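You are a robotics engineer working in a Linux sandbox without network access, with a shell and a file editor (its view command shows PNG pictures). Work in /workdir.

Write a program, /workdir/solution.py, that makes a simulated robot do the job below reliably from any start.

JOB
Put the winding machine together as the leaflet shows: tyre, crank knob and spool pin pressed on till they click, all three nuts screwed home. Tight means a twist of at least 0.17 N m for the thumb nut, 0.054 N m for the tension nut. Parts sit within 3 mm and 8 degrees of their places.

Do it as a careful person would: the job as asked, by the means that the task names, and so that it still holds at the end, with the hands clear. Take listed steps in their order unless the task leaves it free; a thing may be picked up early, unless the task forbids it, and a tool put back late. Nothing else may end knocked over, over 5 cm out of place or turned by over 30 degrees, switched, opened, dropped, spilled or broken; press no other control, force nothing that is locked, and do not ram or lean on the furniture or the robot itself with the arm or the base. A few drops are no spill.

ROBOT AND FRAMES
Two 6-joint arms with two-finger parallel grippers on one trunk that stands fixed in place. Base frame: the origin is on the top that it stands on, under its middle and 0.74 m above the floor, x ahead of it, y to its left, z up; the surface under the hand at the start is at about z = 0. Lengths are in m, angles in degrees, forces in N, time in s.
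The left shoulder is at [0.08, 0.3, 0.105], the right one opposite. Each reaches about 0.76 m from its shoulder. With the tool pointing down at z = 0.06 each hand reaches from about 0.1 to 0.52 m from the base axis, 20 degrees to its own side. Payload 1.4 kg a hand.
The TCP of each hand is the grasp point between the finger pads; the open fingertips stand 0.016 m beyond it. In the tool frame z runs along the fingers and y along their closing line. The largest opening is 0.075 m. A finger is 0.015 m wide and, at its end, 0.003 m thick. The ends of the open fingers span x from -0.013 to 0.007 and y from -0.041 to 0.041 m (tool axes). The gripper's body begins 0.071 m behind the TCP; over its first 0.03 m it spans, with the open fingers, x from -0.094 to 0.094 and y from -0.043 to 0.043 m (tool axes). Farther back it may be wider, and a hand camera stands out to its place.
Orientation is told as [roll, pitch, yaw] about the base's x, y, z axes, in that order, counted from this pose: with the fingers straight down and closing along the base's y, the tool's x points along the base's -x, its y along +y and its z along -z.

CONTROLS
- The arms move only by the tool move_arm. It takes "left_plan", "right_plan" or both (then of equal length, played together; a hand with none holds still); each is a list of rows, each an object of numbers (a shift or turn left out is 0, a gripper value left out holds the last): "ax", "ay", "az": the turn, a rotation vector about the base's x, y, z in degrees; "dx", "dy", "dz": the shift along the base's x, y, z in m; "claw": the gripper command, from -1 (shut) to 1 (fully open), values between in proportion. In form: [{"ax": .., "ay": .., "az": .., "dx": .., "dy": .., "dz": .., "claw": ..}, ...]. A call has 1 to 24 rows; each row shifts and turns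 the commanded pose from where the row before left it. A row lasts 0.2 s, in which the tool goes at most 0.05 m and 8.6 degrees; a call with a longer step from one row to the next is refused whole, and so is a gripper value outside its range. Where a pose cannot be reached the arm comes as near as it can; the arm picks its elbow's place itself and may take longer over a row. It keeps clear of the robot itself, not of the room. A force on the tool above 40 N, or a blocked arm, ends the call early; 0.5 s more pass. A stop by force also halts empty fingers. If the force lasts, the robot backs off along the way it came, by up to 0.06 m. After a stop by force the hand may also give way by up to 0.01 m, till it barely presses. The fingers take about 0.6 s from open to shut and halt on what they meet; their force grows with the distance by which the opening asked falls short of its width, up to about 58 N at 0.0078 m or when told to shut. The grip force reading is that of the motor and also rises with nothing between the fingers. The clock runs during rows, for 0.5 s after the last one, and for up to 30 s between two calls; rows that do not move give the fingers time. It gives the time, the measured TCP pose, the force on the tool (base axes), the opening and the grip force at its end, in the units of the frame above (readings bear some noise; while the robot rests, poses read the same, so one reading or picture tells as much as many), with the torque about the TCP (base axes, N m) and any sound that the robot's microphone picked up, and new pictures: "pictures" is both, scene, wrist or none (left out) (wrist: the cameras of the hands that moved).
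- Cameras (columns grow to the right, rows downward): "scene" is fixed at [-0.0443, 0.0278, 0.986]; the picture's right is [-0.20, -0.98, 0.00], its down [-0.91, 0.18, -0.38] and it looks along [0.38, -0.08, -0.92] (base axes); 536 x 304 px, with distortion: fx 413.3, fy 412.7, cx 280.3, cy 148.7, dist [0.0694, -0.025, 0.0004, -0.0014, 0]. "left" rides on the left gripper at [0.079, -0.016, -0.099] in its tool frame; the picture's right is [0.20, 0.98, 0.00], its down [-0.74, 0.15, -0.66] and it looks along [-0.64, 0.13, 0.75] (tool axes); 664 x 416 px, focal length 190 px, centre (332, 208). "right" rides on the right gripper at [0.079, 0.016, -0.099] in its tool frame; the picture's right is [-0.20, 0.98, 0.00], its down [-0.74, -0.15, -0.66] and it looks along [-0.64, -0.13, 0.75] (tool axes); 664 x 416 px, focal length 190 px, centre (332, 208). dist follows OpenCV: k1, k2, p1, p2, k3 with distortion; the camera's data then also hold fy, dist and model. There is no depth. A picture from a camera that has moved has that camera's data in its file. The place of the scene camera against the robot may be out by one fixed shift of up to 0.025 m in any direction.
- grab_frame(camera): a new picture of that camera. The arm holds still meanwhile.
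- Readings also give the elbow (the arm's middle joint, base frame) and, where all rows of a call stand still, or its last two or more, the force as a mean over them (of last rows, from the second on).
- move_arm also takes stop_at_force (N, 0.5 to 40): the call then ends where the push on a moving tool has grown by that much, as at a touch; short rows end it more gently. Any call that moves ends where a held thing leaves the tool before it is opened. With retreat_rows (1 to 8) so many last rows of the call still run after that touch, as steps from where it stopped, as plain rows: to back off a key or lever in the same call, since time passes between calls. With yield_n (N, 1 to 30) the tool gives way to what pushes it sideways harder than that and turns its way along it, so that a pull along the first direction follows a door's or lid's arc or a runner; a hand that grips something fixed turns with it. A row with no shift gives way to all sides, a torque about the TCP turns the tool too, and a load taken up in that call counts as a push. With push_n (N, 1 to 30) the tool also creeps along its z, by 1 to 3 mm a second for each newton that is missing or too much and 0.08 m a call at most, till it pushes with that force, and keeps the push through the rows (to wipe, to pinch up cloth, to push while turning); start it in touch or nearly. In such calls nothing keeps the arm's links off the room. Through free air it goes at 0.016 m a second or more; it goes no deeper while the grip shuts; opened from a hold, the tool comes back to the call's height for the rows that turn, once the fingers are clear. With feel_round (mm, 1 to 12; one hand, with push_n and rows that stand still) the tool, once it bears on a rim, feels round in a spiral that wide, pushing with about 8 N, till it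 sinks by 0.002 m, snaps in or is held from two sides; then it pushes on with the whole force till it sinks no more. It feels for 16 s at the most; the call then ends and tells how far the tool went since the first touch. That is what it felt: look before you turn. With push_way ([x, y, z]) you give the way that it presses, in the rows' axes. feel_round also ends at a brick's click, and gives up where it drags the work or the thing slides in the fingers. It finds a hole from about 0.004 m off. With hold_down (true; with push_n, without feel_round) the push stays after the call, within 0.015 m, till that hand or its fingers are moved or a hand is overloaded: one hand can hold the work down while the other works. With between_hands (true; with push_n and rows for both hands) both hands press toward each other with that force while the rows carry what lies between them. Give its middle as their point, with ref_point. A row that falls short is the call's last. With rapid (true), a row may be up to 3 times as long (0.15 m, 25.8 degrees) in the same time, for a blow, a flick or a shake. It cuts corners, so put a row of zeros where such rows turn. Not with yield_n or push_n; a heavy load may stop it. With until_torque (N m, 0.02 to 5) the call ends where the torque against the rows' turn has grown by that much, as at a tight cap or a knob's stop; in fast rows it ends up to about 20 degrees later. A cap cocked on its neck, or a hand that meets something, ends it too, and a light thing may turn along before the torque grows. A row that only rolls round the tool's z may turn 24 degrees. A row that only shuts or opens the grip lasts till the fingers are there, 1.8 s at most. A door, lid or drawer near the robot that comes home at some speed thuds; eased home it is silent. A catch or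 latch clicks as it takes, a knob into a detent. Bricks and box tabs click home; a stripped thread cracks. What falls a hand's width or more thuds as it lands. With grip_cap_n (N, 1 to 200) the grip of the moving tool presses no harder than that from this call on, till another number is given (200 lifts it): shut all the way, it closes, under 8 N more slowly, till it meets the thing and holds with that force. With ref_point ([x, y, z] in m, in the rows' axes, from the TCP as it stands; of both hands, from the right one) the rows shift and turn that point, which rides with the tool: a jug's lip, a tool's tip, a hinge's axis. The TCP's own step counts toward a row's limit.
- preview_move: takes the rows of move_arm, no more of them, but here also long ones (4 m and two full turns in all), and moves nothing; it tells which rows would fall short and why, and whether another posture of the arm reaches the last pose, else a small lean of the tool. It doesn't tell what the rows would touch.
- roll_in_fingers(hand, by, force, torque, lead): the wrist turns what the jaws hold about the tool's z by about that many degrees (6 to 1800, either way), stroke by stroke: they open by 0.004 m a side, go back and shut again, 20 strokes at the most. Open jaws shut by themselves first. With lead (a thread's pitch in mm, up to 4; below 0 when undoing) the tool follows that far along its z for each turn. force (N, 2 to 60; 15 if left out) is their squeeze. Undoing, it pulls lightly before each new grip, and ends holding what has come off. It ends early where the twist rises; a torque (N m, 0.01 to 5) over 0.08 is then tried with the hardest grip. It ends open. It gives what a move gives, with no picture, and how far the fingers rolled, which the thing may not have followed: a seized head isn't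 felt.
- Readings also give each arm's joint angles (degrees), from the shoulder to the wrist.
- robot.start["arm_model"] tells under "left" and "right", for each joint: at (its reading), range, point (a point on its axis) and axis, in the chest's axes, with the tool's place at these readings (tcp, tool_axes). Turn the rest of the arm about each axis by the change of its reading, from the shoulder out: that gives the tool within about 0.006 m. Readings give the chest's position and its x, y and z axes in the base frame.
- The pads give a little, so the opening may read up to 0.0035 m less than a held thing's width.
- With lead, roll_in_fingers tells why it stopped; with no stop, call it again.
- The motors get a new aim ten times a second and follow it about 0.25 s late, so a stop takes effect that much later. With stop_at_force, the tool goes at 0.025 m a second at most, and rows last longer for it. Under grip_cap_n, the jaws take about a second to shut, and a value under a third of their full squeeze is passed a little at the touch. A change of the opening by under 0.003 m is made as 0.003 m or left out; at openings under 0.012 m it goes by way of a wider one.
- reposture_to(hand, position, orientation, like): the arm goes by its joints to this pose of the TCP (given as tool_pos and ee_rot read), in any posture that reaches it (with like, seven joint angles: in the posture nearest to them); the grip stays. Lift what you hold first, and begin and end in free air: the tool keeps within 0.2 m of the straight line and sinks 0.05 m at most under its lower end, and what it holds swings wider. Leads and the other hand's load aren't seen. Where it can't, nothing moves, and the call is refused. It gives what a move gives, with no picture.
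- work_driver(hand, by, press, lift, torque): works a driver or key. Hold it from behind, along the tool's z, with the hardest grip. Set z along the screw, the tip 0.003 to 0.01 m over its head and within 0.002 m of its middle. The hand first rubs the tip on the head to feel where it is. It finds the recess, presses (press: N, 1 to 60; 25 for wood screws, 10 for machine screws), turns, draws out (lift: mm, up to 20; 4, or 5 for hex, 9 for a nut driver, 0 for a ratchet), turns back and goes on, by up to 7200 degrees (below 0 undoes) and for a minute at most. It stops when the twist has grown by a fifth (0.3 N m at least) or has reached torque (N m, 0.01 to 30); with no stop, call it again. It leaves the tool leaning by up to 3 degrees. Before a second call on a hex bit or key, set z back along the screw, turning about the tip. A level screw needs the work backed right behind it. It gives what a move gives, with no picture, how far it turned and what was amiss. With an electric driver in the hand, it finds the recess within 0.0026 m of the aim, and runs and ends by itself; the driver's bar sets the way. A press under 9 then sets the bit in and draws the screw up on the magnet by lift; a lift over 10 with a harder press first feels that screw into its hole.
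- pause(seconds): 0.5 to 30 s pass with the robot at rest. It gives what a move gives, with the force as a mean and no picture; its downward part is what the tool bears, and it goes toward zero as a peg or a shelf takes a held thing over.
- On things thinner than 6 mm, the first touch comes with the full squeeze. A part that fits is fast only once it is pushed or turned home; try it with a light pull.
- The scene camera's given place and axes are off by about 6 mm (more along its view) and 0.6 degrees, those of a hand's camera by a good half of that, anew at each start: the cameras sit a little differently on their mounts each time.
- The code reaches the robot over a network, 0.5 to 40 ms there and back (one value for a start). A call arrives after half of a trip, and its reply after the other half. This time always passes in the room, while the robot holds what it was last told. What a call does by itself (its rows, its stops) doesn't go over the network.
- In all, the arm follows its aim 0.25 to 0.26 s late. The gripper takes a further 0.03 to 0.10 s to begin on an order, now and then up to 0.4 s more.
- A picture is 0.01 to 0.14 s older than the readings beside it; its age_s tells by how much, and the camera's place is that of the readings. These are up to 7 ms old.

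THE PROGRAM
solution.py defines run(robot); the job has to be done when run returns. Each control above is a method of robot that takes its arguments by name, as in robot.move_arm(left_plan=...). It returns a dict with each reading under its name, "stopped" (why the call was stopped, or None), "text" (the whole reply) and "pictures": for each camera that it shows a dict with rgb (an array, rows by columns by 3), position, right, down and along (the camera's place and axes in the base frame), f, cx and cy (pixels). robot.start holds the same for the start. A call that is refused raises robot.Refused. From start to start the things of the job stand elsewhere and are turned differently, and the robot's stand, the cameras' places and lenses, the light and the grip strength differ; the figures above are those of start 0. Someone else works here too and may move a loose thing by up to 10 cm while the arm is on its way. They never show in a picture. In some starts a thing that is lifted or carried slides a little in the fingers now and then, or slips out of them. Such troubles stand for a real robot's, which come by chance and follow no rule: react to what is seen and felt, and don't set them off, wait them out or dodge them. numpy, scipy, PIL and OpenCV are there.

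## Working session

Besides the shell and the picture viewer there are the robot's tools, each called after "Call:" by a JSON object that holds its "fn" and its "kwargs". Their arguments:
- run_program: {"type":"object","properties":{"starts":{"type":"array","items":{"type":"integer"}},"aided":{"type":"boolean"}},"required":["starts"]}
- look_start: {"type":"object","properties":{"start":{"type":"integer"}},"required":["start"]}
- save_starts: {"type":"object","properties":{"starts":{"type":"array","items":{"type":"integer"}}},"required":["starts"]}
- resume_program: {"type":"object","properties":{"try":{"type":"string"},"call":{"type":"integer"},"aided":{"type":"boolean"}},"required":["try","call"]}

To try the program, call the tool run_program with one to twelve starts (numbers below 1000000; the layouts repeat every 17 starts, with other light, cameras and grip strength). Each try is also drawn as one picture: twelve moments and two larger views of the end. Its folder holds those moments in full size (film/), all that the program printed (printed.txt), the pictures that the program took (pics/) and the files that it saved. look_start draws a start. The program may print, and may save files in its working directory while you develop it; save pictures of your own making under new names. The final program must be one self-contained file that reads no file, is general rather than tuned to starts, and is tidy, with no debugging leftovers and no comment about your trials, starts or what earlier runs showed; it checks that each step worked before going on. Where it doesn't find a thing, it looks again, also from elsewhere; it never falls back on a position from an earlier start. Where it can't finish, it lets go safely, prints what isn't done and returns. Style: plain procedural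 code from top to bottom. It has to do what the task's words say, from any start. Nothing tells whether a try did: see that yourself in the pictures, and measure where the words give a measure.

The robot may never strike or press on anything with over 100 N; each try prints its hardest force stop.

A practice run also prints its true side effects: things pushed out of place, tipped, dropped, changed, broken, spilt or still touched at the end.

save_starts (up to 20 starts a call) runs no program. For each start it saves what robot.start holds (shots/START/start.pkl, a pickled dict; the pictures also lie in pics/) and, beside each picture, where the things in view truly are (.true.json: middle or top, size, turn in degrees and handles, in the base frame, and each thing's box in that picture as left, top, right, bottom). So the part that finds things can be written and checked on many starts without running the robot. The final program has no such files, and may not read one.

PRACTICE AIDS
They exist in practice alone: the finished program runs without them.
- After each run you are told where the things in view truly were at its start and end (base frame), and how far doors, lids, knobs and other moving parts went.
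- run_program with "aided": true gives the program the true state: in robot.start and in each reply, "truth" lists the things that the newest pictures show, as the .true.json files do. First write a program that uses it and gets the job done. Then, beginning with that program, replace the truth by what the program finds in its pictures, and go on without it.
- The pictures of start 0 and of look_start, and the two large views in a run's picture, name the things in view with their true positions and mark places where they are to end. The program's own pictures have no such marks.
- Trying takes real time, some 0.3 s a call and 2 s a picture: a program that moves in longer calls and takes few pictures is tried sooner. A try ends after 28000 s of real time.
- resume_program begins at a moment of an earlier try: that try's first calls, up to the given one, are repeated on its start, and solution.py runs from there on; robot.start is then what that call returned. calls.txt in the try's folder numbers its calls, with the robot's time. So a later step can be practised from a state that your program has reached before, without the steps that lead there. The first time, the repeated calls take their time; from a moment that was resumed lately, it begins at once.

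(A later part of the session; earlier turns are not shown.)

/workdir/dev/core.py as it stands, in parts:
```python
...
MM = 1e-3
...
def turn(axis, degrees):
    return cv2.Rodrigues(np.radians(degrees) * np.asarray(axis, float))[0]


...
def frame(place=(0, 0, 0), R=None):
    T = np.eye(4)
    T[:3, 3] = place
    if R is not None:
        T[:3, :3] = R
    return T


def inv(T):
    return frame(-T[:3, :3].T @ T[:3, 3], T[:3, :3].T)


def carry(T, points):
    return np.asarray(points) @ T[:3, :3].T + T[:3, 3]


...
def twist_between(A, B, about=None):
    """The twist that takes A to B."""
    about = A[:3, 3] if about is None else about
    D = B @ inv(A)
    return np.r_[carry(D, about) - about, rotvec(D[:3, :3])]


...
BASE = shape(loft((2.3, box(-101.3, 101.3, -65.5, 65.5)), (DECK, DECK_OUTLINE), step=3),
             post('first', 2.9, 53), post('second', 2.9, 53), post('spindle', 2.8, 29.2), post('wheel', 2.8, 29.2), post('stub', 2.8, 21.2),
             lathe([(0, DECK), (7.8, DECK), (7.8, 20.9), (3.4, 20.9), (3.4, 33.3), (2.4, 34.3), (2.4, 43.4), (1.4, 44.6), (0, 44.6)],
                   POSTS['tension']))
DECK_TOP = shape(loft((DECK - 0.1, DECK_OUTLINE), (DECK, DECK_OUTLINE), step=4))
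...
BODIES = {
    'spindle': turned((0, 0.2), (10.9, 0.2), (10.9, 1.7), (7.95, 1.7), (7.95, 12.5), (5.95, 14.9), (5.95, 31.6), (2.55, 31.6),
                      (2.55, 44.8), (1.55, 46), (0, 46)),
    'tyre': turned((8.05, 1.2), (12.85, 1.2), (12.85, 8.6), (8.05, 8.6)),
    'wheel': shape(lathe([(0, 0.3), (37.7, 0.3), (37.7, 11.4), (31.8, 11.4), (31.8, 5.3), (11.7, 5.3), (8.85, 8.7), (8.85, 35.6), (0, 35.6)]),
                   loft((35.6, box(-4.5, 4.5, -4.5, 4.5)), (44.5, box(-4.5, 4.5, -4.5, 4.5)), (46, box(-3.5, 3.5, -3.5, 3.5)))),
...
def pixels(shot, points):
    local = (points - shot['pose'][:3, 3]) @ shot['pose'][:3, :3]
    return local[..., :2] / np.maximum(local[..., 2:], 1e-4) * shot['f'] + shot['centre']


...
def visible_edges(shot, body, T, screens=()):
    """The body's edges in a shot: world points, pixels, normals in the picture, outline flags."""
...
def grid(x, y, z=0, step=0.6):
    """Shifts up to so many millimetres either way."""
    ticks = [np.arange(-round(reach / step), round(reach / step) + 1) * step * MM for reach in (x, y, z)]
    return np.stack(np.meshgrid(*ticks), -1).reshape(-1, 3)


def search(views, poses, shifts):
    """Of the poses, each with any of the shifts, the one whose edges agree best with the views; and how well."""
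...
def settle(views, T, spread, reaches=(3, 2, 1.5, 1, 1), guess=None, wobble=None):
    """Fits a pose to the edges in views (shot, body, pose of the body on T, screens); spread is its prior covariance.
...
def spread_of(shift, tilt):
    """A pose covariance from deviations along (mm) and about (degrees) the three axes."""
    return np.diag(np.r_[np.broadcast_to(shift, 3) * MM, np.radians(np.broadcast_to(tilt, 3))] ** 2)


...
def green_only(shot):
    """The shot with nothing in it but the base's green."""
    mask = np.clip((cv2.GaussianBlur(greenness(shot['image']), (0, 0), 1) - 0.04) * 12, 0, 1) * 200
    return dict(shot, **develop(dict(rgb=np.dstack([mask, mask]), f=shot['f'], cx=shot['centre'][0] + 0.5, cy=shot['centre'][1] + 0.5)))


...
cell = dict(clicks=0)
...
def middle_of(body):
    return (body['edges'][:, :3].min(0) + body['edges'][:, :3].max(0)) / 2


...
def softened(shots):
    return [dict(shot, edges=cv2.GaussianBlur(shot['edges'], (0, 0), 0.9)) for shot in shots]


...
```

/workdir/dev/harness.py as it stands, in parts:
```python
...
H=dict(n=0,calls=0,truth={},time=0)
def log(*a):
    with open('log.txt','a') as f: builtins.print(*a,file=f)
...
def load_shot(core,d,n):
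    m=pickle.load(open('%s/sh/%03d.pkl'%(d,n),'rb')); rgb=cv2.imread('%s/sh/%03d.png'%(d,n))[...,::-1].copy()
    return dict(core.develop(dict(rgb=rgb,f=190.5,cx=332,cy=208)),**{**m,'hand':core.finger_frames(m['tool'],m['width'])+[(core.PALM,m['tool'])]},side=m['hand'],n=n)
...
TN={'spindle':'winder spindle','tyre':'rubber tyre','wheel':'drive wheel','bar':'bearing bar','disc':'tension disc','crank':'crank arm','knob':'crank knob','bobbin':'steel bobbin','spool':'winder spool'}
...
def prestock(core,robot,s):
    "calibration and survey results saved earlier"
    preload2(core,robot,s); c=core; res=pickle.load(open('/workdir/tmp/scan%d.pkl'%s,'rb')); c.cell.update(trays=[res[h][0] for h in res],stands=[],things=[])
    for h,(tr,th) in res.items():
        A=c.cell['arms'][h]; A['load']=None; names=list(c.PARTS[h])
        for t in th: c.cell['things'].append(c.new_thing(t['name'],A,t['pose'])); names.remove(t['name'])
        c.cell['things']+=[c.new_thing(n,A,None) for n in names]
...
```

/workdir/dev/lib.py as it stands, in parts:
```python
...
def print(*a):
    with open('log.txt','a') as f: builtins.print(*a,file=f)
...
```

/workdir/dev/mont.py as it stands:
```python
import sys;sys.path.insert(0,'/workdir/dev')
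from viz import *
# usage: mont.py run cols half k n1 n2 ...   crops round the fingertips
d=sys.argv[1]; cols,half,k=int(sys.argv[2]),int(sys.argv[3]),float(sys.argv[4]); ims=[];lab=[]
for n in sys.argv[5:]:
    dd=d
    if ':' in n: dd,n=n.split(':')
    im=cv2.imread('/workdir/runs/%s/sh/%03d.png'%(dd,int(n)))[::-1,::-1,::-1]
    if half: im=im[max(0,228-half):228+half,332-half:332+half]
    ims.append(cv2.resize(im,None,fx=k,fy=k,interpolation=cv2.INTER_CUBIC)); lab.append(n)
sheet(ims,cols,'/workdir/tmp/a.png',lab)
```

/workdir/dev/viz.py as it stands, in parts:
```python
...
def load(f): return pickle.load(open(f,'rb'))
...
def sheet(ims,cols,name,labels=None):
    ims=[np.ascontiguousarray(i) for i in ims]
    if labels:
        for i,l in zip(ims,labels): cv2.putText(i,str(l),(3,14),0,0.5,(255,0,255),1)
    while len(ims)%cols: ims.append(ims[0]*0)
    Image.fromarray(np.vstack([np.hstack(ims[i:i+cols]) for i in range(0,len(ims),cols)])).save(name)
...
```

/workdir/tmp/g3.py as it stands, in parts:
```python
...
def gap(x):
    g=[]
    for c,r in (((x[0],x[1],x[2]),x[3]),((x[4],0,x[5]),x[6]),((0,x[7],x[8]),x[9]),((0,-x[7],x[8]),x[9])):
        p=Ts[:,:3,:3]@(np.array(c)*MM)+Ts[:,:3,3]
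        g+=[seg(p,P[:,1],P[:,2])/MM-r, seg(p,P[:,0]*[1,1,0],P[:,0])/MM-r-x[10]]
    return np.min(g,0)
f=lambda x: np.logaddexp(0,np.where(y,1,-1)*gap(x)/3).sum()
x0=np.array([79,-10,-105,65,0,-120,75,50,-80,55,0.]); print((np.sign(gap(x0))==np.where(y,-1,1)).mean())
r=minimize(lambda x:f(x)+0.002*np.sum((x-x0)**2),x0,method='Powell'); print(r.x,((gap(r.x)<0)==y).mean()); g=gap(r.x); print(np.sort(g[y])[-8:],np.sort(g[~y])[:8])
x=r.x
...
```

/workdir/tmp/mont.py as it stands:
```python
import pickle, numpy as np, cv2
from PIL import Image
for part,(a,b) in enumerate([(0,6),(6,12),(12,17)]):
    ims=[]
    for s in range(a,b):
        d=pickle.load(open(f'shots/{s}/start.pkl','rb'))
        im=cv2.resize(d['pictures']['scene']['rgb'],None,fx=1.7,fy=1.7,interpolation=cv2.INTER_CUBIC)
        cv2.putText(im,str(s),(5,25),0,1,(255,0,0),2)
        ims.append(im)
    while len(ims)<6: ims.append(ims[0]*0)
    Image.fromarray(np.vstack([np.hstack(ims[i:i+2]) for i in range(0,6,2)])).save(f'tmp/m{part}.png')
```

```bash
cd /workdir; python - <<'E'
s=open('tmp/g3.py').read()
s=s.replace("((0,x[7],x[8]),x[9]),((0,-x[7],x[8]),x[9]))","((x[11],x[7],x[8]),x[9]),((x[11],-x[7],x[8]),x[9]),((x[12],0,x[13]),x[14]))")
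s=s.replace("x0=np.array([79,-10,-105,65,0,-120,75,50,-80,55,0.])","x0=np.array([79,-16,-105,65,-44,-120,70,40,-80,55,10.,-44,-5,-10,45])")
s=s.replace("r=minimize(lambda x:f(x)+0.002*np.sum((x-x0)**2),x0,method='Powell')","rng=np.random.default_rng(0); r=min((minimize(lambda x:f(x)+0.001*np.sum((x-x0)**2),x0+rng.normal(0,12,len(x0)),method='BFGS') for _ in range(8)),key=lambda r:r.fun)")
open('tmp/g3.py','w').write(s)
E
python tmp/g3.py
```

```text
810 420
0.7444444444444445
[  76.   -21.7 -114.2   70.2  -44.  -120.    70.    37.6  -47.6   78.8   24.3   -8.7   -5.   -10.    45. ] 0.9308641975308642
[11.6 15.  15.7 17.2 19.3 23.7 25.9 25.9] [-11.1  -8.3  -7.8  -6.7  -5.6  -5.1  -5.   -5. ]
(74.7, 142.9, 66.5) [7.9]
(73.2, 135, 25.2) [16.6]
(140.9, 258.3, 64.5) [-14.5]
(146.6, 257.2, 82.5) [-5.1]
```

```bash
cd /workdir; grep -n "LOOK knob\|SEEK knob\|  shot" runs/023_start13/log.txt | awk -F: '{print $2}' | grep -B2 "LOOK knob" | cut -c1-220 | head -24; python dev/mont.py 023_start1 2 0 0.9 109 110 111 59
```

```text
  shot 18 l
  shot 19 l
LOOK knob [(0.33, array([228.5, 218. ,   6.3]), 80), (0.29, array([227.9, 220.2,  10.7]), 70)] true [224. 224.   8.] t89
--
  shot 21 l
  shot 22 l
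LOOK knob [(0.26, array([228.9, 217.9,   5.7]), 79), (0.23, array([228.7, 218.9,   7.8]), 84)] true [224. 224.   8.] t89
--
  shot 37 l
  shot 38 l
LOOK knob [(0.27, array([228.4, 217.4,   5.8]), 78), (0.24, array([228.3, 217.9,   5.2]), 84)] true [224. 224.   8.] t89
  shot 39 l
  shot 40 l
LOOK knob [(0.23, array([501.7,  28.7,  10.4]), 70), (0.21, array([505.5,  36.3,   6.3]), 90)] true [224. 224.   8.] t89
  shot 41 l
  shot 42 l
LOOK knob [(0.22, array([505.5,  60.7,   8.3]), 73)] true [224. 224.   8.] t89
--
  shot 57 l
  shot 58 l
LOOK knob [(0.2, array([500. ,  68.7,  11.3]), 92)] true [224. 224.   8.] t89
  shot 59 l
  shot 60 l
LOOK knob [(0.2, array([248.3,  80.5,   8.6]), 86), (0.19, array([280.1,  74.9,   9.9]), 87)] true [224. 224.   8.] t89
```

View /workdir/tmp/a.png

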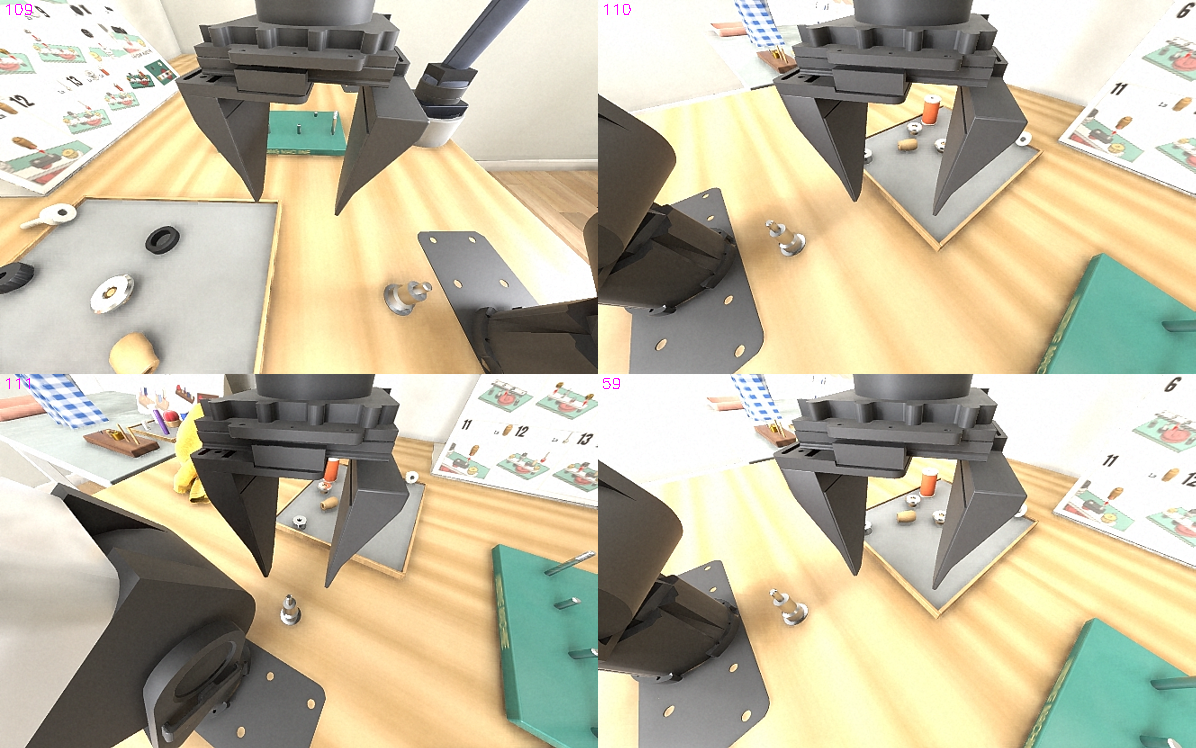

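```bash
cd /workdir; cat > tmp/ov.py <<'E'
import sys; sys.path.insert(0,'/workdir/dev')
from harness import *
import core; from core import *
from viz import sheet
def crop(shot,place,items=(),half=36,k=8):
    uv=pixels(shot,place[None])[0]; u0,v0=np.int32(uv-half); im=cv2.copyMakeBorder(shot['image'],80,80,80,80,0)[v0+80:v0+80+2*half,u0+80:u0+80+2*half]
    im=cv2.resize(im,None,fx=k,fy=k,interpolation=cv2.INTER_CUBIC)
    for body,T,col in items:
        for p in visible_edges(shot,body,T,shot['hand'])[1]: cv2.circle(im,tuple(np.int32((p-[u0,v0]+0.5)*k)),1,col,-1)
    return im[::-1,::-1].copy()
if __name__=='__main__':
    d=sys.argv[1]; p=np.array(eval(sys.argv[2]))*MM
    sheet([crop(load_shot(core,'runs/'+d,int(n)),p,k=5) for n in sys.argv[3:]],3,'/workdir/tmp/a.png',sys.argv[3:])
E
python tmp/ov.py 023_start13 "(228,218,7)" 18 19 20 21 22 37; grep -A3 -m1 "LOOK knob" runs/023_start13/log.txt | cut -c1-250;  grep "PICK\|miss\|NOT" runs/023_start13/log.txt | cut -c1-250
```

```text
LOOK knob [(0.33, array([228.5, 218. ,   6.3]), 80), (0.29, array([227.9, 220.2,  10.7]), 70)] true [224. 224.   8.] t89
  #84 t107.8 l  n22 d[  1.3  -3.1 -19.2] c45 -> p[220.  227.4  48.6] F[1 0 2] T[0.06, 0.09, -0.05] w45.0 g0  
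  shot 20 l
PICK knob merit 0.31 [-0.5  0.5  0.7] {'cost': 7.0, 'direct': 0.0, 'lean': 75.0, 'opening': 30.6, 'room': 0.1, 'rise': -2.5} yaw -105
PICK wheel merit 0.51 [ 0.6 -0.7 -0.2] {'cost': 0.0, 'direct': 1.0, 'lean': 0.0, 'opening': 31.7, 'room': 4.5, 'rise': -0.9} yaw 15
  miss [ 0.5  0.4 -0.5]
PICK crank merit 0.60 [ 0.6 -0.7  0.1] {'cost': 0.2, 'direct': 1.0, 'lean': 0.0, 'opening': 33.2, 'room': 4.5, 'rise': -0.6} yaw 91
  miss [-0.7  0.2 -0. ]
PICK knob merit 0.31 [-0.5  0.5  0.7] {'cost': 7.0, 'direct': 0.0, 'lean': 75.0, 'opening': 30.6, 'room': 0.1, 'rise': -2.5} yaw -105
  miss [0.4 0.3 4.7]
NOT PICKED knob False
PICK knob merit 0.04 [0.3 0.  0.4] {'cost': 2.4, 'direct': 0.0, 'lean': 30.0, 'opening': 30.6, 'room': 4.3, 'rise': 0.6} yaw -154
NOT PICKED knob False
PICK knob merit 0.08 [ 0.6  0.5 -0.4] {'cost': 5.5, 'direct': 0.0, 'lean': 95.0, 'opening': 30.6, 'room': 4.5, 'rise': -4.0} yaw -93
NOT PICKED knob False
PICK knob merit 0.10 [-1.2 -0.4  0.7] {'cost': 5.0, 'direct': 0.0, 'lean': -95.0, 'opening': 30.6, 'room': 4.5, 'rise': 2.2} yaw -88
NOT PICKED knob False
PICK knob merit 0.27 [0.  0.5 0.2] {'cost': 3.2, 'direct': 0.0, 'lean': 45.0, 'opening': 30.6, 'room': 4.5, 'rise': 1.8} yaw -106
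  miss [ 0.3 -0.1  0.2]
NOT PICKED knob False
PICK knob merit 0.13 [-0.2  0.2  0.3] {'cost': 5.0, 'direct': 0.0, 'lean': 50.0, 'opening': 30.6, 'room': 4.5, 'rise': 3.8} yaw -104
  miss [-0.   0.3 -1. ]
NOT PICKED knob False
```

View /workdir/tmp/a.png

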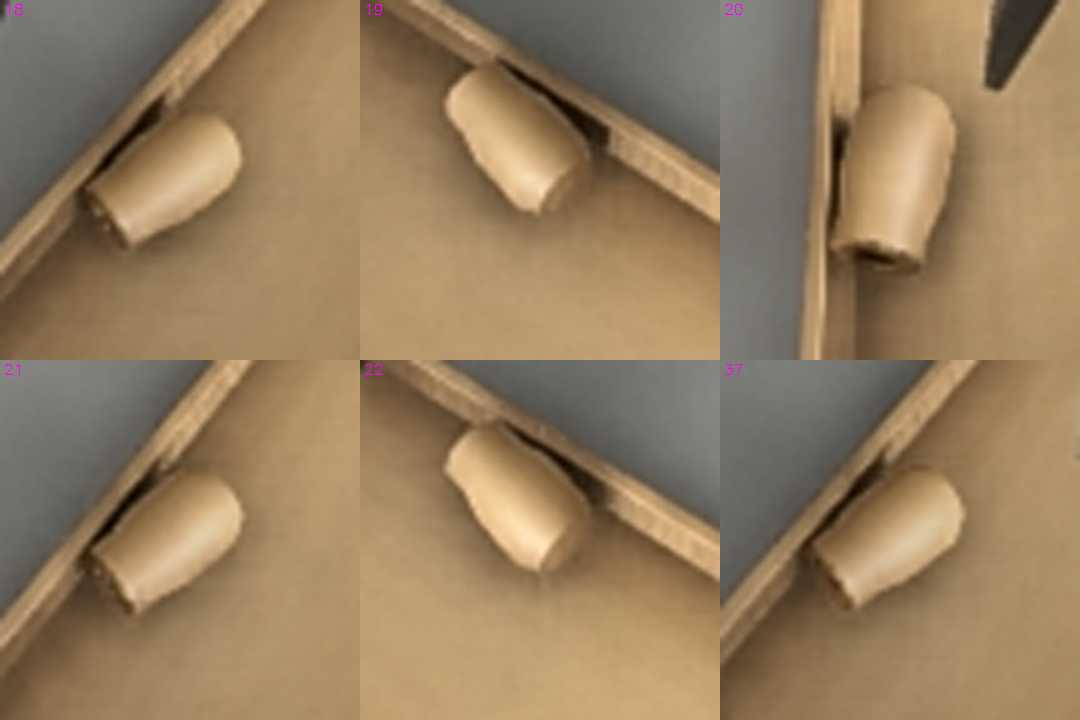

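```bash
cd /workdir; grep -v "^  #\|roll tip\|^learn" runs/023_start16/log.txt | cut -c1-200 | awk '/===== spacer/{n++} n>=2' | head -48; python tmp/e1.py 023 2>&1 | grep -A14 "start16" | head -30; cat tmp/e1.py
```

```text
===== spacer sim 83 real 119 cpu 4 rss 157
  shot 14 r
  shot 15 r
LOOK spacer [(0.52, array([ 464.4, -378.9,    8.2]), 0), (0.52, array([ 464.5, -378.9,    8. ]), 0)] true [160.  49.  24.] t0 [ 463. -382.   10.] t0
  shot 16 r
PICK spacer merit 0.36 [-0.4 -0.7  0.2] {'cost': 0.2, 'direct': 1.0, 'lean': 0.0, 'opening': 29.3, 'room': 4.5, 'rise': -1.3} yaw -60
  miss [-0.6 -0.2  0.1]
  shot 17 r
  HELD merit 0.44 found 0.61 [-2.3  0.5 24.3] axis [ 0.4 -0.1]
  shot 18 r
  HELD merit 0.47 found 0.64 [-2.6  0.5 24.8] axis [ 0.5 -0.1]
  base found 0.49 [-2.6  3.6  0.6  0.4  0.3 -0. ]
TRY spacer (0, 0) start [-0.3 -0.4 -0.3 -0.1  0.2  0.2]
  pushed to 38.8 (want < 5.0 of 39.4) [-0.   0.8 38.7  0.8 -0.6  0.2]
  shot 19 r
  HELD merit 0.47 found 0.64 [-2.7  0.4 25. ] axis [ 0. -0.]
  base found 0.50 [ 0.7 -1.1  1.   0.4  0.6  0.2]
TRY spacer (0, 0) start [-0.1  0.5  0.1 -0.1  0.   0.1]
  pushed to 38.9 (want < 5.0 of 39.4) [-0.7  1.5 38.9  0.4 -0.3  0.2]
  shot 20 r
  HELD merit 0.46 found 0.62 [-2.8  0.4 25.1] axis [ 0.2 -0. ]
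  base found 0.49 [ 1.  -1.4  0.7  0.4  0.5 -0.1]
TRY spacer (1.2, 0) start [ 0.7  1.7  2.5  0.4 -0.4  0. ]
  pushed to 38.6 (want < 5.0 of 39.4) [ 1.4  1.3 38.5  1.1 -0.9 -0.1]
  shot 21 r
  HELD merit 0.49 found 0.66 [-2.9  0.3 25.3] axis [ 0.1 -0.1]
  base found 0.49 [ 1.1 -0.3  0.6  0.5  0.3 -0. ]
TRY spacer (-1.2, 0) start [ 0.7 -0.4  0.3 -0.   0.  -0.1]
  pushed to 38.5 (want < 5.0 of 39.4) [ 0.5 -0.2 38.5  0.4 -0.3 -0.1]
  shot 22 r
  HELD merit 0.48 found 0.63 [-3.   0.3 25.4] axis [-0.2 -0.1]
  base found 0.50 [ 0.9 -1.3  0.9  0.4  0.5 -0. ]
TRY spacer (0, 1.2) start [-0.  -0.1 -1.2 -0.   0.1  0. ]
  pushed to 38.1 (want < 5.0 of 39.4) [-0.5  0.4 38.   1.2 -0.9  0. ]
  shot 23 r
  HELD merit 0.50 found 0.66 [-3.1  0.3 25.6] axis [-0.2 -0.1]
  base found 0.48 [ 0.3 -0.4  0.4  0.4  0.4  0. ]
TRY spacer (0, -1.2) start [-0.   0.3 -0.3 -0.1  0.1 -0. ]
  pushed to 38.6 (want < 5.0 of 39.4) [-0.6 -0.1 38.5  0.2 -0.2  0. ]
  shot 24 r
  HELD merit 0.50 found 0.65 [-3.2  0.2 25.7] axis [-0.1 -0. ]
  base found 0.49 [ 0.8 -0.6 -0.9  0.4  0.5 -0.1]
TRY spacer (2.5, 0) start [ 0.3  0.6 -0.3 -0.1 -0.   0.1]
  pushed to 39.9 (want < 5.0 of 39.4) [ 0.7  0.8 39.9  0.3 -0.4  0. ]
  shot 25 r
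  HELD merit 0.48 found 0.65 [-3.3  0.2 25.7] axis [ 0.1 -0.1]
  base found 0.49 [ 0.3 -0.5  0.5  0.5  0.4 -0.2]
TRY spacer (-2.5, 0) start [ 0.2 -0.3 -0.4 -0.1  0.1  0.1]
runs/023_start16
  spacer      r err(tool) [-0.4 -0.4  2. ] held [-1.5  0.5 28.2] basetw [4.2 0.4 4.4 0.1 0.3 0.3] | pushed to -1.4 
  spacer      r err(tool) [ 0.5 -3.6 -1. ] held [-2.6  0.5 24.8] basetw [-2.6  3.6  0.6  0.4  0.3 -0. ] | pushed to 38.8 
  spacer      r err(tool) [ 0.2 -2.5 -0.3] held [-2.7  0.4 25. ] basetw [ 0.7 -1.1  1.   0.4  0.6  0.2] | pushed to 38.9 
  spacer      r err(tool) [-0.2 -2.9 -0.9] held [-2.8  0.4 25.1] basetw [ 1.  -1.4  0.7  0.4  0.5 -0.1] | pushed to 38.6 
  spacer      r err(tool) [ 0.1 -3.7  0.1] held [-2.9  0.3 25.3] basetw [ 1.1 -0.3  0.6  0.5  0.3 -0. ] | pushed to 38.5 
  spacer      r err(tool) [-0.4 -3.3  0.4] held [-3.3  0.2 25.7] basetw [ 0.3 -0.5  0.5  0.5  0.4 -0.2] | pushed to 38.3 
  spacer      r err(tool) [ 0.3 -3.  -0.5] held [-1.3  0.3 23.9] basetw [ 1.1 -1.5  0.5  0.3  0.4 -0.1] | pushed to 39.0 
  spacer      r err(tool) [ 0.2 -3.9  0.3] held [-1.3  0.3 23.9] basetw [-0.4 -0.4  0.5  0.5  0.3 -0. ] | pushed to 38.9 
  thumb nut   r err(tool) [ 2.9  2.2 -2. ] held [-0.3  0.2 18.6] basetw [-0.1  0.6 -0.3 -0.2  0.  -0.2] | pushed to 13.5 
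runs/023_start2
  spool pin   l err(tool) [ 0.  -0.2  1.5] held [-1.3  0.3 18.6] basetw [-2.9 -9.4 -0.3 -0.1 -0.1  0. ] | pushed to -2.0 
  spool       l err(tool) [-0.1 -1.3 -0. ] held [ 0.2  0.2 15.6] basetw [-0.8 -0.5 -1.  -0.5  0.2  0. ] | pushed to 1.1 (
  disc        l err(tool) [-1.5  0.   2.3] held [-0.4  0.4 13.9] basetw [-0.1 -0.   0.1  0.  -0.1 -0.2] | pushed to -2.8 
  disc        l err(tool) [-0.8 -0.4  0.9] held [-0.4  0.1 15.2] basetw [-0.7  0.3 -0.4  0.1  0.1 -0.1] | pushed to -0.3 
import sys; sys.path.insert(0,'/workdir/dev')
from harness import *
import core,re,glob; from core import *
def arr(t): return np.array([float(x) for x in t.split()])
for d in sorted(glob.glob('runs/%s_start*'%sys.argv[1])):
    L=open(d+'/log.txt').read().split('\n'); out=[]
    for i,l in enumerate(L):
        m=re.match(r'TRY (.*?) \(',l)
        if not m: continue
        name=m[1]; j=i
        while not L[j].startswith('  shot'): j-=1
        n=int(L[j].split()[1]); blk='\n'.join(L[j:i]); sh=pickle.load(open(d+'/sh/%03d.pkl'%n,'rb'))
        held=arr(re.search(r'HELD.*?\[(.*?)\]',blk)[1])*1e-3; tw=arr(re.search(r'base found.*?\[(.*?)\]',blk)[1])/[1e3,1e3,1e3,57,57,57]
        base=nudged(sh['base'][-1],tw); p=carry(sh['tool'],held)+Z*middle_of(BODIES[name])[2]; est=carry(inv(base),p)
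        b=sh['truth']['winding machine base'][0]; Tb=frame(np.r_[b['centre'][:2],0],turn(Z,b['yaw']))
        c=[carry(inv(Tb),np.array(t['centre'])) for t in sh['truth'].get(TN.get(name,name),[])]
        if not c or name=='crank': continue
        t=min(c,key=lambda t:np.linalg.norm(t-est)); e=sh['tool'][:3,:3].T@base[:3,:3]@(est-t)*1e3
        res=next(x for x in L[i:] if 'pushed to' in x or x is L[-1])
        out.append('  %-11s %s err(tool) %s held %s basetw %s | %s'%(name,sh['hand'][0],e,held*1e3,tw*[1e3,1e3,1e3,57,57,57],res[2:17]))
    print(d); print('\n'.join(out[:4]+out[4::4]))
```

```bash
cd /workdir; cat > tmp/o2.py <<'E'
import sys; sys.path.insert(0,'/workdir/dev'); sys.path.insert(0,'/workdir/tmp')
from harness import *
import core; from core import *
from viz import sheet
from ov import crop
sh=load_shot(core,'runs/023_start16',19); base=sh['base'][-1]
views=[(sh,BASE,np.eye(4),sh['hand'])]; spread=spread_of((3,3,1.5),(.4,.4,1))
pose,_,f=settle(views,base,spread,guess=search(views,[base],grid(5,5,0,1))[0]); print(f,twist_between(base,pose)*[1e3,1e3,1e3,57,57,57])
for sp in (spread_of(3,1),spread_of(5,2),spread_of(8,3)):
  for dy in(-3,0,3):
    g=frame(sh['tool'][:3,1]*dy*MM)@pose
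    p2,_,f2=settle(views,base,sp,guess=g); print(dy,round(f2,2),twist_between(base,p2)*[1e3,1e3,1e3,57,57,57],sh['tool'][:3,:3].T@(carry(p2,np.r_[82,-22,53]*MM)-carry(pose,np.r_[82,-22,53]*MM))*1e3)
im=cv2.resize(sh['image'],None,fx=2.4,fy=2.4,interpolation=cv2.INTER_CUBIC)
for p in visible_edges(sh,BASE,pose,sh['hand'])[1]: cv2.circle(im,tuple(np.int32((p+0.5)*2.4)),1,(255,0,0),-1)
cv2.imwrite('tmp/a.png',im[::-1,::-1,::-1][100:,100:1400])
E
python tmp/o2.py
```

```text
0.44777462169715077 [ 0.7 -1.1  1.   0.4  0.6  0.2]
-3 0.41 [ 2.2 -3.3  2.7  0.1  0.3  0.1] [ 0.9 -2.2 -2.3]
0 0.45 [ 0.6 -1.1  1.   0.4  0.6  0.2] [-0.  0. -0.]
3 0.37 [-0.9  0.2 -0.2  0.5 -0.2 -0.3] [1.4 2.5 0.3]
-3 0.41 [ 2.3 -3.2  2.6  0.3  0.6  0.3] [ 0.3 -2.5 -1.7]
0 0.45 [ 0.6 -1.2  1.   0.4  0.6  0.2] [-0. -0. -0.]
3 0.36 [-1.1  0.2 -0.   0.3 -0.2 -0.4] [ 1.5  2.7 -0.1]
-3 0.41 [ 2.3 -3.3  2.7  0.2  0.6  0.3] [ 0.3 -2.5 -1.8]
0 0.45 [ 0.6 -1.2  1.   0.4  0.6  0.2] [-0. -0. -0.]
3 0.35 [-1.1  0.1  0.1  0.3 -0.2 -0.4] [ 1.5  2.8 -0.2]
```

View /workdir/tmp/a.png

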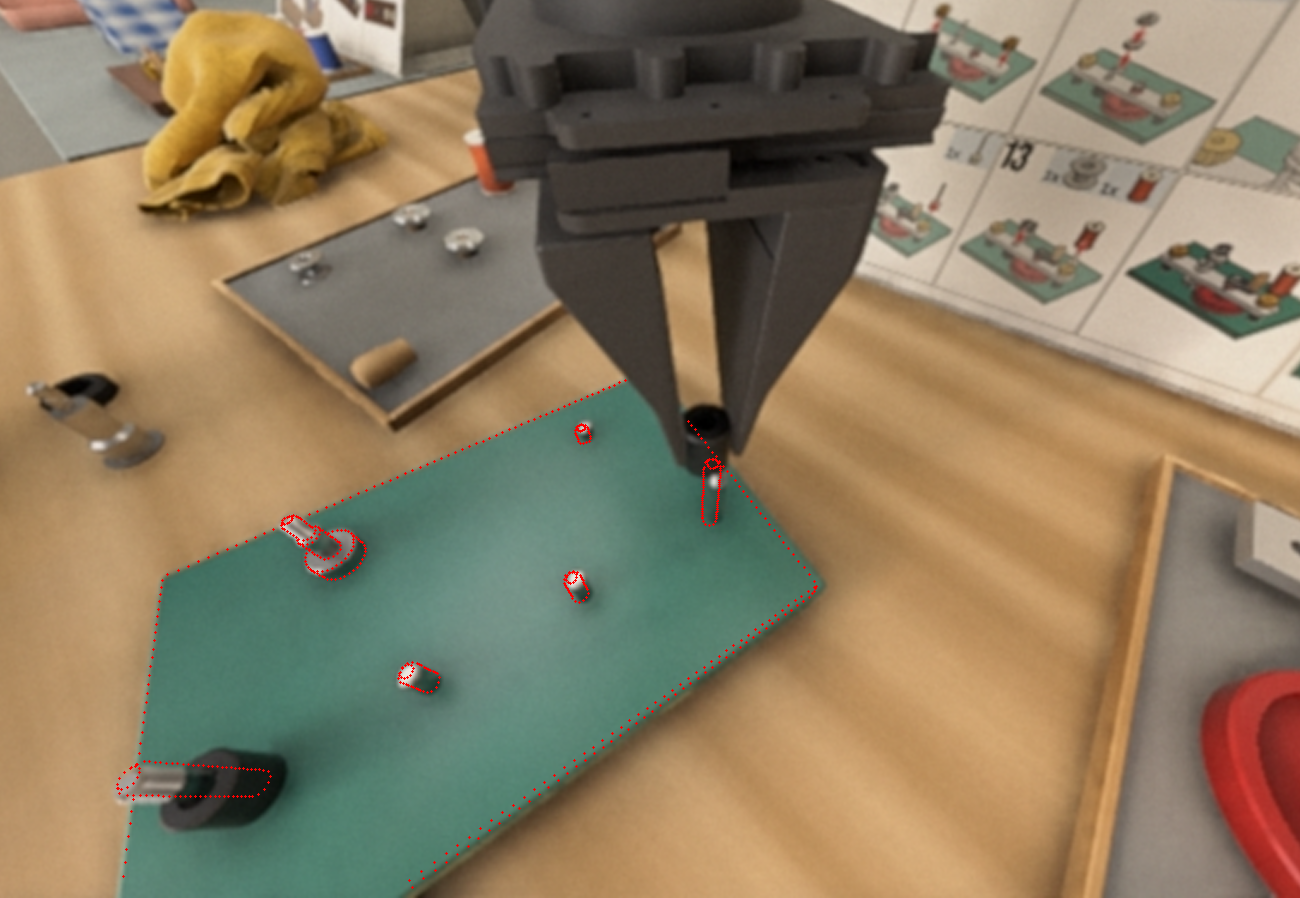

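```bash
cd /workdir; cat > tmp/o3.py <<'E'
import sys; sys.path.insert(0,'/workdir/dev')
from harness import *
import core,re,glob; from core import *
def arr(t): return np.array([float(x) for x in t.split()])
def old(shot,base,views):
    spread = spread_of((3, 3, 1.5), (0.4, 0.4, 1))
    return settle(views, base, spread, guess=search(views, [base], grid(5, 5, 0, 1))[0])
def green(shot,base,views):
    spread = spread_of((4, 4, 3), (0.8, 0.8, 1.5))
    rough = settle([(green_only(shot), DECK_TOP, *views[0][2:])], base, spread, (10, 6, 4, 3, 2))[0]
    return settle(views, base, spread, (2,1.5,1,1), guess=rough)
def s3(shot,base,views):
    spread = spread_of((4, 4, 3), (0.8, 0.8, 1.5))
    soft=[(softened([shot])[0],)+views[0][1:]]
    return settle(views, base, spread, guess=search(soft, [base], grid(6, 6, 6, 1.5))[0])
rows=[]
for d in sorted(glob.glob('runs/%s_start*'%sys.argv[1])):
    L=open(d+'/log.txt').read().split('\n'); cnt=0
    for i,l in enumerate(L):
        m=re.match(r'TRY (.*?) \(',l)
        if not m: continue
        cnt+=1
        if cnt>7 and cnt%5: continue
        name=m[1]; j=i
        while not L[j].startswith('  shot'): j-=1
        n=int(L[j].split()[1]); blk='\n'.join(L[j:i]); sh=load_shot(core,d,n)
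        held=arr(re.search(r'HELD.*?\[(.*?)\]',blk)[1])*1e-3
        p=carry(sh['tool'],held)+Z*middle_of(BODIES[name])[2]
        b=sh['truth']['winding machine base'][0]; Tb=frame(np.r_[b['centre'][:2],0],turn(Z,b['yaw']))
        c=[carry(inv(Tb),np.array(t['centre'])) for t in sh['truth'].get(TN.get(name,name),[])]
        if not c or name=='crank': continue
        base=sh['base'][-1]; views=[(sh,BASE,np.eye(4),sh['hand']+[(BODIES[name],frame(carry(sh['tool'],held)))])]; out=[]
        for f in (old,green,s3):
            pose,_,found=f(sh,base,views); est=carry(inv(pose),p); t=min(c,key=lambda t:np.linalg.norm(t-est)); out.append(np.r_[sh['tool'][:3,:3].T@pose[:3,:3]@(est-t)*1e3,found])
        rows.append(out)
        if max(np.hypot(*o[:2]) for o in out)>1.5: print(d[5:],n,name,*['%s %.2f |'%(o[:3],o[3]) for o in out])
rows=np.array(rows); best=rows[np.arange(len(rows)),rows[:,:,3].argmax(1)]; b2=rows[np.arange(len(rows)),1+rows[:,1:,3].argmax(1)]
np.set_printoptions(precision=2)
for r in list(rows.transpose(1,0,2))+[best,b2]: print(np.sqrt((r[:,:3]**2).mean(0)),r.mean(0),np.sum(np.hypot(*r[:,:2].T)>1.5),len(r))
E
python tmp/o3.py 023
```

```text
023_start0 40 spacer [-1.  -0.3  1.3] 0.61 | [-4.  -1.2  0.4] 0.46 | [-1.  -0.2  1.7] 0.61 |
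023_start16 18 spacer [ 0.4 -3.6 -1. ] 0.46 | [-1.5 -0.3  2.6] 0.57 | [-1.  -0.7  2.8] 0.58 |
023_start16 19 spacer [ 0.2 -2.5 -0.2] 0.47 | [-1.5 -0.5  3.2] 0.59 | [-1.5 -0.6  3.3] 0.59 |
023_start16 20 spacer [-0.2 -2.9 -0.9] 0.47 | [-1.7 -0.4  2.6] 0.58 | [-1.2 -0.8  2.5] 0.57 |
023_start16 21 spacer [ 0.1 -3.7 -0. ] 0.47 | [-1.5 -0.9  3.6] 0.59 | [-1.3 -1.3  3.9] 0.59 |
023_start16 22 spacer [ 0.2 -2.5 -0.3] 0.47 | [-1.3 -0.2  3.1] 0.58 | [-1.4 -0.4  3.5] 0.58 |
023_start16 23 spacer [-0.3 -3.  -0.5] 0.46 | [-1.9 -0.   3.2] 0.60 | [-1.6 -0.2  3.3] 0.60 |
023_start16 30 spacer [ 0.4 -3.  -0.5] 0.49 | [-1.1 -0.7  3.2] 0.58 | [-0.6 -0.9  3.1] 0.58 |
023_start16 35 spacer [ 0.3 -1.2  0. ] 0.48 | [-2.2 -0.2  3.1] 0.57 | [-1.7 -0.5  3.2] 0.57 |
023_start16 55 thumb nut [ 3.6  1.9 -2. ] 0.40 | [-0.9 -0.5  1.4] 0.44 | [-0.5 -0.6  1.3] 0.45 |
023_start2 24 spool pin [ 7.2 -3.2  1.4] 0.21 | [ 0.  -0.2  1.4] 0.71 | [ 2.9 -5.8 -5.3] 0.34 |
023_start2 30 spool [-0.2 -1.3  0. ] 0.63 | [-0.4 -1.5 -0.1] 0.63 | [-0.6 -1.2  0.2] 0.62 |
023_start2 36 disc [-1.5  0.1  2.4] 0.61 | [-2.2  0.1  2.5] 0.61 | [-1.5  0.2  2.4] 0.61 |
023_start5 26 thumb nut [-0.9  1.2  2.1] 0.51 | [-0.9  1.3  2. ] 0.51 | [-0.9  1.3  2.2] 0.51 |
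023_start8 35 bobbin [-2.1  0.5  2.4] 0.71 | [-2.2  0.6  2.3] 0.71 | [-2.1  0.5  2.5] 0.71 |
023_start9 8 disc [-2.2  0.3  2.8] 0.72 | [-2.4  0.4  3. ] 0.72 | [-2.3  0.3  2.9] 0.72 |
023_start9 14 disc [-1.2  0.8  2.2] 0.70 | [-1.3  0.9  2.3] 0.70 | [-1.3  0.9  2.4] 0.70 |
[1.39 1.45 1.39] [ 0.12 -0.46  0.9   0.6 ] 13 45
[1.19 0.69 1.88] [-0.68 -0.05  1.55  0.63] 13 45
[1.02 1.09 2.11] [-0.38 -0.22  1.52  0.62] 11 45
[0.95 0.67 1.98] [-0.47 -0.06  1.68  0.63] 10 45
[0.97 0.69 1.97] [-0.54 -0.09  1.67  0.63] 11 45
```

```bash
cd /workdir; python - <<'E'
s=open('tmp/o3.py').read()
s=s.replace("        if max(np.hypot(*o[:2]) for o in out)>1.5: print(d[5:],n,name,*['%s %.2f |'%(o[:3],o[3]) for o in out])",
"""        o=max(out[1:],key=lambda o:o[3]); k=max(q for q in range(i) if L[q].startswith('PICK')); first=not any(x.startswith('TRY') for x in L[k:i])
        if first: print(d[14:],sh['side'][0],name,o[:3],'rise',re.search(r"'rise': (\\S+)}",L[k])[1],'dz',re.search(r'\\[(.*?)\\]',L[k])[1].split()[2],'miss',next(x for x in L[k:] if 'miss' in x)[7:],'held0',re.search(r'\\[(.*?)\\]',next(x for x in L[k:] if 'HELD' in x))[1],'->',held*1e3)""").replace("(old,green,s3)","(lambda *a:(base,0,0),green,s3)")
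open('tmp/o4.py','w').write(s)
E
python tmp/o4.py 023 | cut -c1-150
```

```text
0 l spindle [-0.1 -0.8  1.5] rise 1.2 dz 0.4 miss [0.1 0.7 0. ] held0 -2.2 -0.4 34.  -> [-2.5 -0.4 34. ]
0 l tyre [ 0.1 -0.3  1.8] rise 1.3 dz 0.2 miss [0.2 0.2 0.7] held0 -0.2 -0.3 18.  -> [-0.4 -0.2 18.4]
0 r wheel [0.6 0.2 0.4] rise 0.4 dz -0.7 miss [-0.2 -0.5 -0.8] held0 -0.3 -0.5 34.1 -> [-0.1 -0.3 33.9]
0 r spacer [0.3 1.1 0.4] rise 0.1 dz 0.2 miss [ 0.7 -0.1  0.1] held0  1.4 -0.4 23.6 -> [ 1.4 -0.4 23.5]
0 r spacer [-1.  -0.2  1.7] rise 0.5 dz -0.4 miss [ 0.2  0.3 -0.1] held0 -1.7 -0.4 22.6 -> [-1.8 -0.4 22.7]
0 r bar [-0.2 -0.4  2.3] rise 2.0 dz -1.5 miss [-0.2  0.3 -1.2] held0  0.3 -0.4 16.2 -> [ 0.5 -0.5 16.2]
13 r wheel [0.2 0.6 0.6] rise -0.9 dz -0.2 miss [ 0.5  0.4 -0.5] held0 -0.5  0.  32.8 -> [-0.3  0.2 32.5]
14 l spindle [-0.9  0.   1.3] rise 0.7 dz -0.2 miss [ 0.4  0.1 -1.3] held0 -1.2 -0.2 33.5 -> [-1.1 -0.1 33.7]
16 r spacer [-0.4 -0.3  2.6] rise -2.2 dz -0.5 miss [ 0.5 -0.6  0.4] held0 -1.5  0.6 28.1 -> [-1.5  0.5 28.2]
16 r spacer [-1.  -0.7  2.8] rise -1.3 dz 0.2 miss [-0.6 -0.2  0.1] held0 -2.3  0.5 24.3 -> [-2.6  0.5 24.8]
16 r spacer [-1.1 -0.7  3.2] rise -1.1 dz 0.5 miss [-0.4 -0.6 -0.8] held0 -1.3  0.2 23.9 -> [-1.3  0.2 24. ]
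16 r thumb nut [-0.5 -0.6  1.3] rise -3.6 dz 0.5 miss [ 0.2  0.2 -0.8] held0 -0.5  0.4 18.7 -> [-0.3  0.3 18.6]
2 l spool pin [ 0.  -0.2  1.4] rise 0.1 dz -0. miss [-0.4  0.1 -0.1] held0 -1.1  0.1 18.2 -> [-1.3  0.3 18.6]
2 l spool [-0.4 -1.5 -0.1] rise 0.7 dz 0.2 miss [-0.4 -0.8  0.3] held0 -0.2  0.4 16.1 -> [ 0.2  0.2 15.6]
2 l disc [-2.2  0.1  2.5] rise -1.2 dz -0.2 miss [ 0.  -0.1 -1.4] held0 -0.3  0.4 13.8 -> [-0.4  0.4 13.9]
2 l disc [-1.  -0.5  0.9] rise -0.3 dz 0.4 miss [-0.1  0.3  0.9] held0 -0.3 -0.  15.1 -> [-0.4  0.1 15.2]
2 l tension nut [ 0.2 -0.2  0.8] rise -0.3 dz -0.2 miss [-0.4 -0.3 -0.7] held0 -0.9  0.1 19.2 -> [-0.9  0.1 18.6]
3 r spacer [-0.  -0.3  1.4] rise 0.3 dz -0.1 miss [-1.1 -0.8 -1.6] held0 -0.4 -0.1 24.  -> [-0.4 -0.2 24. ]
3 r spacer [-0.2 -0.2  0.9] rise 0.2 dz 0.1 miss [-1.   0.6 -0.9] held0 -0.3 -0.1 24.2 -> [-0.2 -0.2 24.2]
3 r bar [-0.1  0.1  1.2] rise 0.7 dz -0.8 miss [-0.5 -0.5  0.8] held0 -0.2 -0.1 17.6 -> [-0.1 -0.3 17.7]
3 r thumb nut [-0.1  0.5  0.8] rise -0.7 dz -0. miss [-0.2 -0.4 -0.4] held0 -0.9 -0.2 18.9 -> [-0.8 -0.3 18.8]
4 r wheel [-0.7 -0.3  0.6] rise -0.8 dz 0. miss [-0.3 -0.1 -1. ] held0  0.1  0.2 31.7 -> [ 0.2  0.1 32. ]
4 l knob [ 0.9 -1.1 -0.3] rise 3.5 dz -0.3 miss [-1.3  0.  -1.5] held0 -0.8 -0.4 28.  -> [-0.7 -0.5 27.8]
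5 r spacer [-0.7  0.9  2.2] rise -1.0 dz -0.2 miss [-1.3 -0.4 -1.2] held0 -1.1 -0.1 24.1 -> [-0.9 -0.2 24.9]
5 r spacer [ 0.4 -0.3  2.1] rise -2.0 dz 0.3 miss [0.2 0.1 0.4] held0 -0.9 -0.2 23.7 -> [-1.2 -0.2 24.1]
5 r bar [ 1.  -0.3  1.3] rise -0.1 dz -0.7 miss [ 0.7 -0.1  0.1] held0  0.3 -0.1 16.4 -> [ 0.4 -0.1 16.2]
5 r thumb nut [-0.9  1.3  2.2] rise -2.2 dz 0.3 miss [-0.3  0.2  0.3] held0 -0.3 -0.4 20.1 -> [-0.4 -0.3 21.8]
7 r wheel [-0.1  1.   0.5] rise -0.1 dz -0.6 miss [ 0.2 -0.1 -1.3] held0 -0.8  0.1 32.6 -> [-0.4  0.3 32.1]
7 l knob [ 0.5 -0.1  2. ] rise 0.9 dz -0.2 miss [-0.4  0.1 -0.2] held0  0.  -0.2 29.  -> [ 0.4 -0.3 29.1]
8 l spool [-0.3 -1.1 -0.1] rise 2.4 dz -0.4 miss [ 0.8  0.4 -0.6] held0  1.2 -0.  17.3 -> [ 1.8 -0.3 16.9]
8 l spindle [-0.9  0.5  1.5] rise 0.5 dz -0.2 miss [0.7 0.4 0.7] held0 -0.7  0.  33.9 -> [-1.  -0.1 33.6]
8 l bobbin [-2.2  0.6  2.3] rise -1.7 dz 0.1 miss [ 0.5 -0.2 -0. ] held0  0.7  0.1 16.7 -> [ 1.1  0.1 16.3]
9 l disc [-2.3  0.3  2.9] rise -0.8 dz 0.1 miss [ 1.  -0.4  0.4] held0  0.5 -0.1 15.9 -> [ 0.3  0.  16.1]
9 l disc [-1.3  0.9  2.4] rise 0.4 dz 0.3 miss [-0.2 -0.5 -0.6] held0 -0.6  0.  13.2 -> [-0.7 -0.1 13.4]
9 l tension nut [-0.6  0.3  1.4] rise 0.3 dz -0.1 miss [-0.4  0.1 -1.1] held0  0.3 -0.3 20.  -> [ 0.2 -0.3 20.3]
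9 l spool [0.2 1.1 1. ] rise 4.0 dz -0.3 miss [ 0.4  0.2 -0.5] held0  0.6 -0.4 18.6 -> [ 0.6 -0.4 18.7]
[1.18 2.55 0.98] [-0.08 -0.88  0.05  0.  ] 24 45
[1.19 0.69 1.88] [-0.68 -0.05  1.55  0.63] 13 45
[1.02 1.09 2.11] [-0.38 -0.22  1.52  0.62] 11 45
[0.97 0.69 1.97] [-0.54 -0.09  1.67  0.63] 11 45
[0.97 0.69 1.97] [-0.54 -0.09  1.67  0.63] 11 45
```

```bash
cd /workdir; cat > tmp/l1.py <<'E'
import pickle,glob,numpy as np
for s in range(17):
    arms,places,T=pickle.load(open(sorted(glob.glob('/workdir/runs/01[345]_start%d'%s))[-1]+'/cell.pkl','rb'))
    trays=[t for k,v in T.items() if 'tray' in k for t in v]
    def rel(t,p):
        a=np.radians(t['yaw']); d=np.array(p[:2])-t['centre'][:2]; return np.array([d[0]*np.cos(a)+d[1]*np.sin(a),-d[0]*np.sin(a)+d[1]*np.cos(a)])
    out=[]
    for k,v in T.items():
        if any(w in k for w in('tray','base','leaflet','shirt','block','peg','stand')): continue
        for t in v:
            tr=min(trays,key=lambda tr:np.linalg.norm(rel(tr,t['centre']))); e=(abs(rel(tr,t['centre']))-np.array(tr['size'][:2])/2)*1e3
            if e.max()>-12: out.append('%s(%d,%d|%d t%d)'%(k.split()[-1],t['centre'][0]*1e3,t['centre'][1]*1e3,e.max(),t['tilt']))
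    print(s,'back',[round(t['centre'][0]*1e3+120) for t in trays],[round(t['centre'][0]*1e3) for k,v in T.items() if 'leaflet' in k for t in v],' '.join(out))
E
python tmp/l1.py
```

```text
Traceback (most recent call last):
  File "/workdir/tmp/l1.py", line 11, in <module>
    tr=min(trays,key=lambda tr:np.linalg.norm(rel(tr,t['centre']))); e=(abs(rel(tr,t['centre']))-np.array(tr['size'][:2])/2)*1e3
ValueError: min() iterable argument is empty
```

```bash
cd /workdir; cat > tmp/l1.py <<'E'
import sys; sys.path.insert(0,'/workdir/dev')
from harness import *
import core; from core import *
class Fake: pass
for s in range(17):
    f=Fake(); f.start=pickle.load(open('/workdir/shots/%d/start.pkl'%s,'rb')); H['truth']={}; prestock(core,f,s); H['core']=core; out=[]
    for k,v in H['truth'].items():
        if 'base' in k: continue
        for t in v:
            p=carry(H['M'],np.array(t['centre'])); e=min((abs(carry(inv(T),p)[:2])-b['edges'][:,:2].max(0)).max() for b,T in cell['trays'])*1e3
            if e>-14: out.append('%s(%d,%d|%d t%d)'%(k.split()[-1],p[0]*1e3,p[1]*1e3,e,t['tilt']))
    print(s,'back',[round(carry(T,b['edges'][:,:3])[:,0].max()*1e3) for b,T in cell['trays']],' '.join(out))
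E
python tmp/l1.py
```

```text
0 back [489, 500] spacer(478,-358|26 t90) bobbin(169,193|69 t0) knob(164,247|77 t89)
1 back [479, 478] spindle(126,262|108 t0) bobbin(249,319|-11 t0) nut(472,-248|14 t16)
2 back [475, 481] spindle(198,428|35 t0) spacer(455,-286|36 t90) bobbin(176,380|57 t0) knob(206,335|27 t89)Traceback (most recent call last):
  File "/workdir/tmp/l1.py", line 11, in <module>
    if e>-14: out.append('%s(%d,%d|%d t%d)'%(k.split()[-1],p[0]*1e3,p[1]*1e3,e,t['tilt']))
                                                                               ~^^^^^^^^
KeyError: 'tilt'
```

```bash
cd /workdir; sed -i "s/t\['tilt'\])/t.get('tilt',-1))/" tmp/l1.py; python tmp/l1.py
```

```text
0 back [489, 500] spacer(478,-358|26 t90) bobbin(169,193|69 t0) knob(164,247|77 t89)
1 back [479, 478] spindle(126,262|108 t0) bobbin(249,319|-11 t0) nut(472,-248|14 t16)
2 back [475, 481] spindle(198,428|35 t0) spacer(455,-286|36 t90) bobbin(176,380|57 t0) knob(206,335|27 t89)
3 back [464, 467] spindle(149,263|74 t0) nut(215,-128|11 t0) bobbin(188,352|35 t0) t-shirt(332,609|208 t-1)
4 back [489, 466] spacer(213,-150|11 t0) arm(235,-232|-12 t0) bobbin(201,386|44 t0)
5 back [457, 453] tyre(129,256|87 t0)
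6 back [471, 443] spacer(352,-118|28 t0) tyre(136,249|90 t0) nut(463,-277|30 t0) knob(147,322|76 t89)
7 back [468, 497] bobbin(181,244|46 t0) tyre(153,169|74 t0) nut(235,-248|12 t0)
8 back [456, 452] knob(159,215|54 t89)
9 back [476, 472] bobbin(131,242|99 t0) tyre(129,197|104 t0) knob(164,309|63 t89)
10 back [475, 491] spindle(148,298|82 t0) tyre(191,405|41 t0) nut(222,-203|5 t0)
11 back [470, 458] spindle(218,321|11 t0) spacer(403,-404|28 t90) tyre(112,189|112 t0)
12 back [455, 473] spacer(381,-265|10 t0) knob(152,349|58 t89) nut(467,296|13 t49)
13 back [488, 459] spacer(231,-376|-12 t0) bobbin(164,281|81 t0) knob(223,224|17 t89) t-shirt(355,496|194 t-1)
14 back [411, 403] tyre(73,153|94 t0) knob(129,118|39 t89) t-shirt(274,459|207 t-1) leaflet(575,-73|159 t0)
15 back [471, 468] spindle(213,172|17 t0) spacer(477,-310|9 t0) knob(133,170|97 t89) nut(476,218|4 t26)
16 back [486, 461] spindle(166,238|74 t0) spacer(209,-354|7 t0) spacer(462,-381|11 t0) tyre(160,297|77 t0)
```

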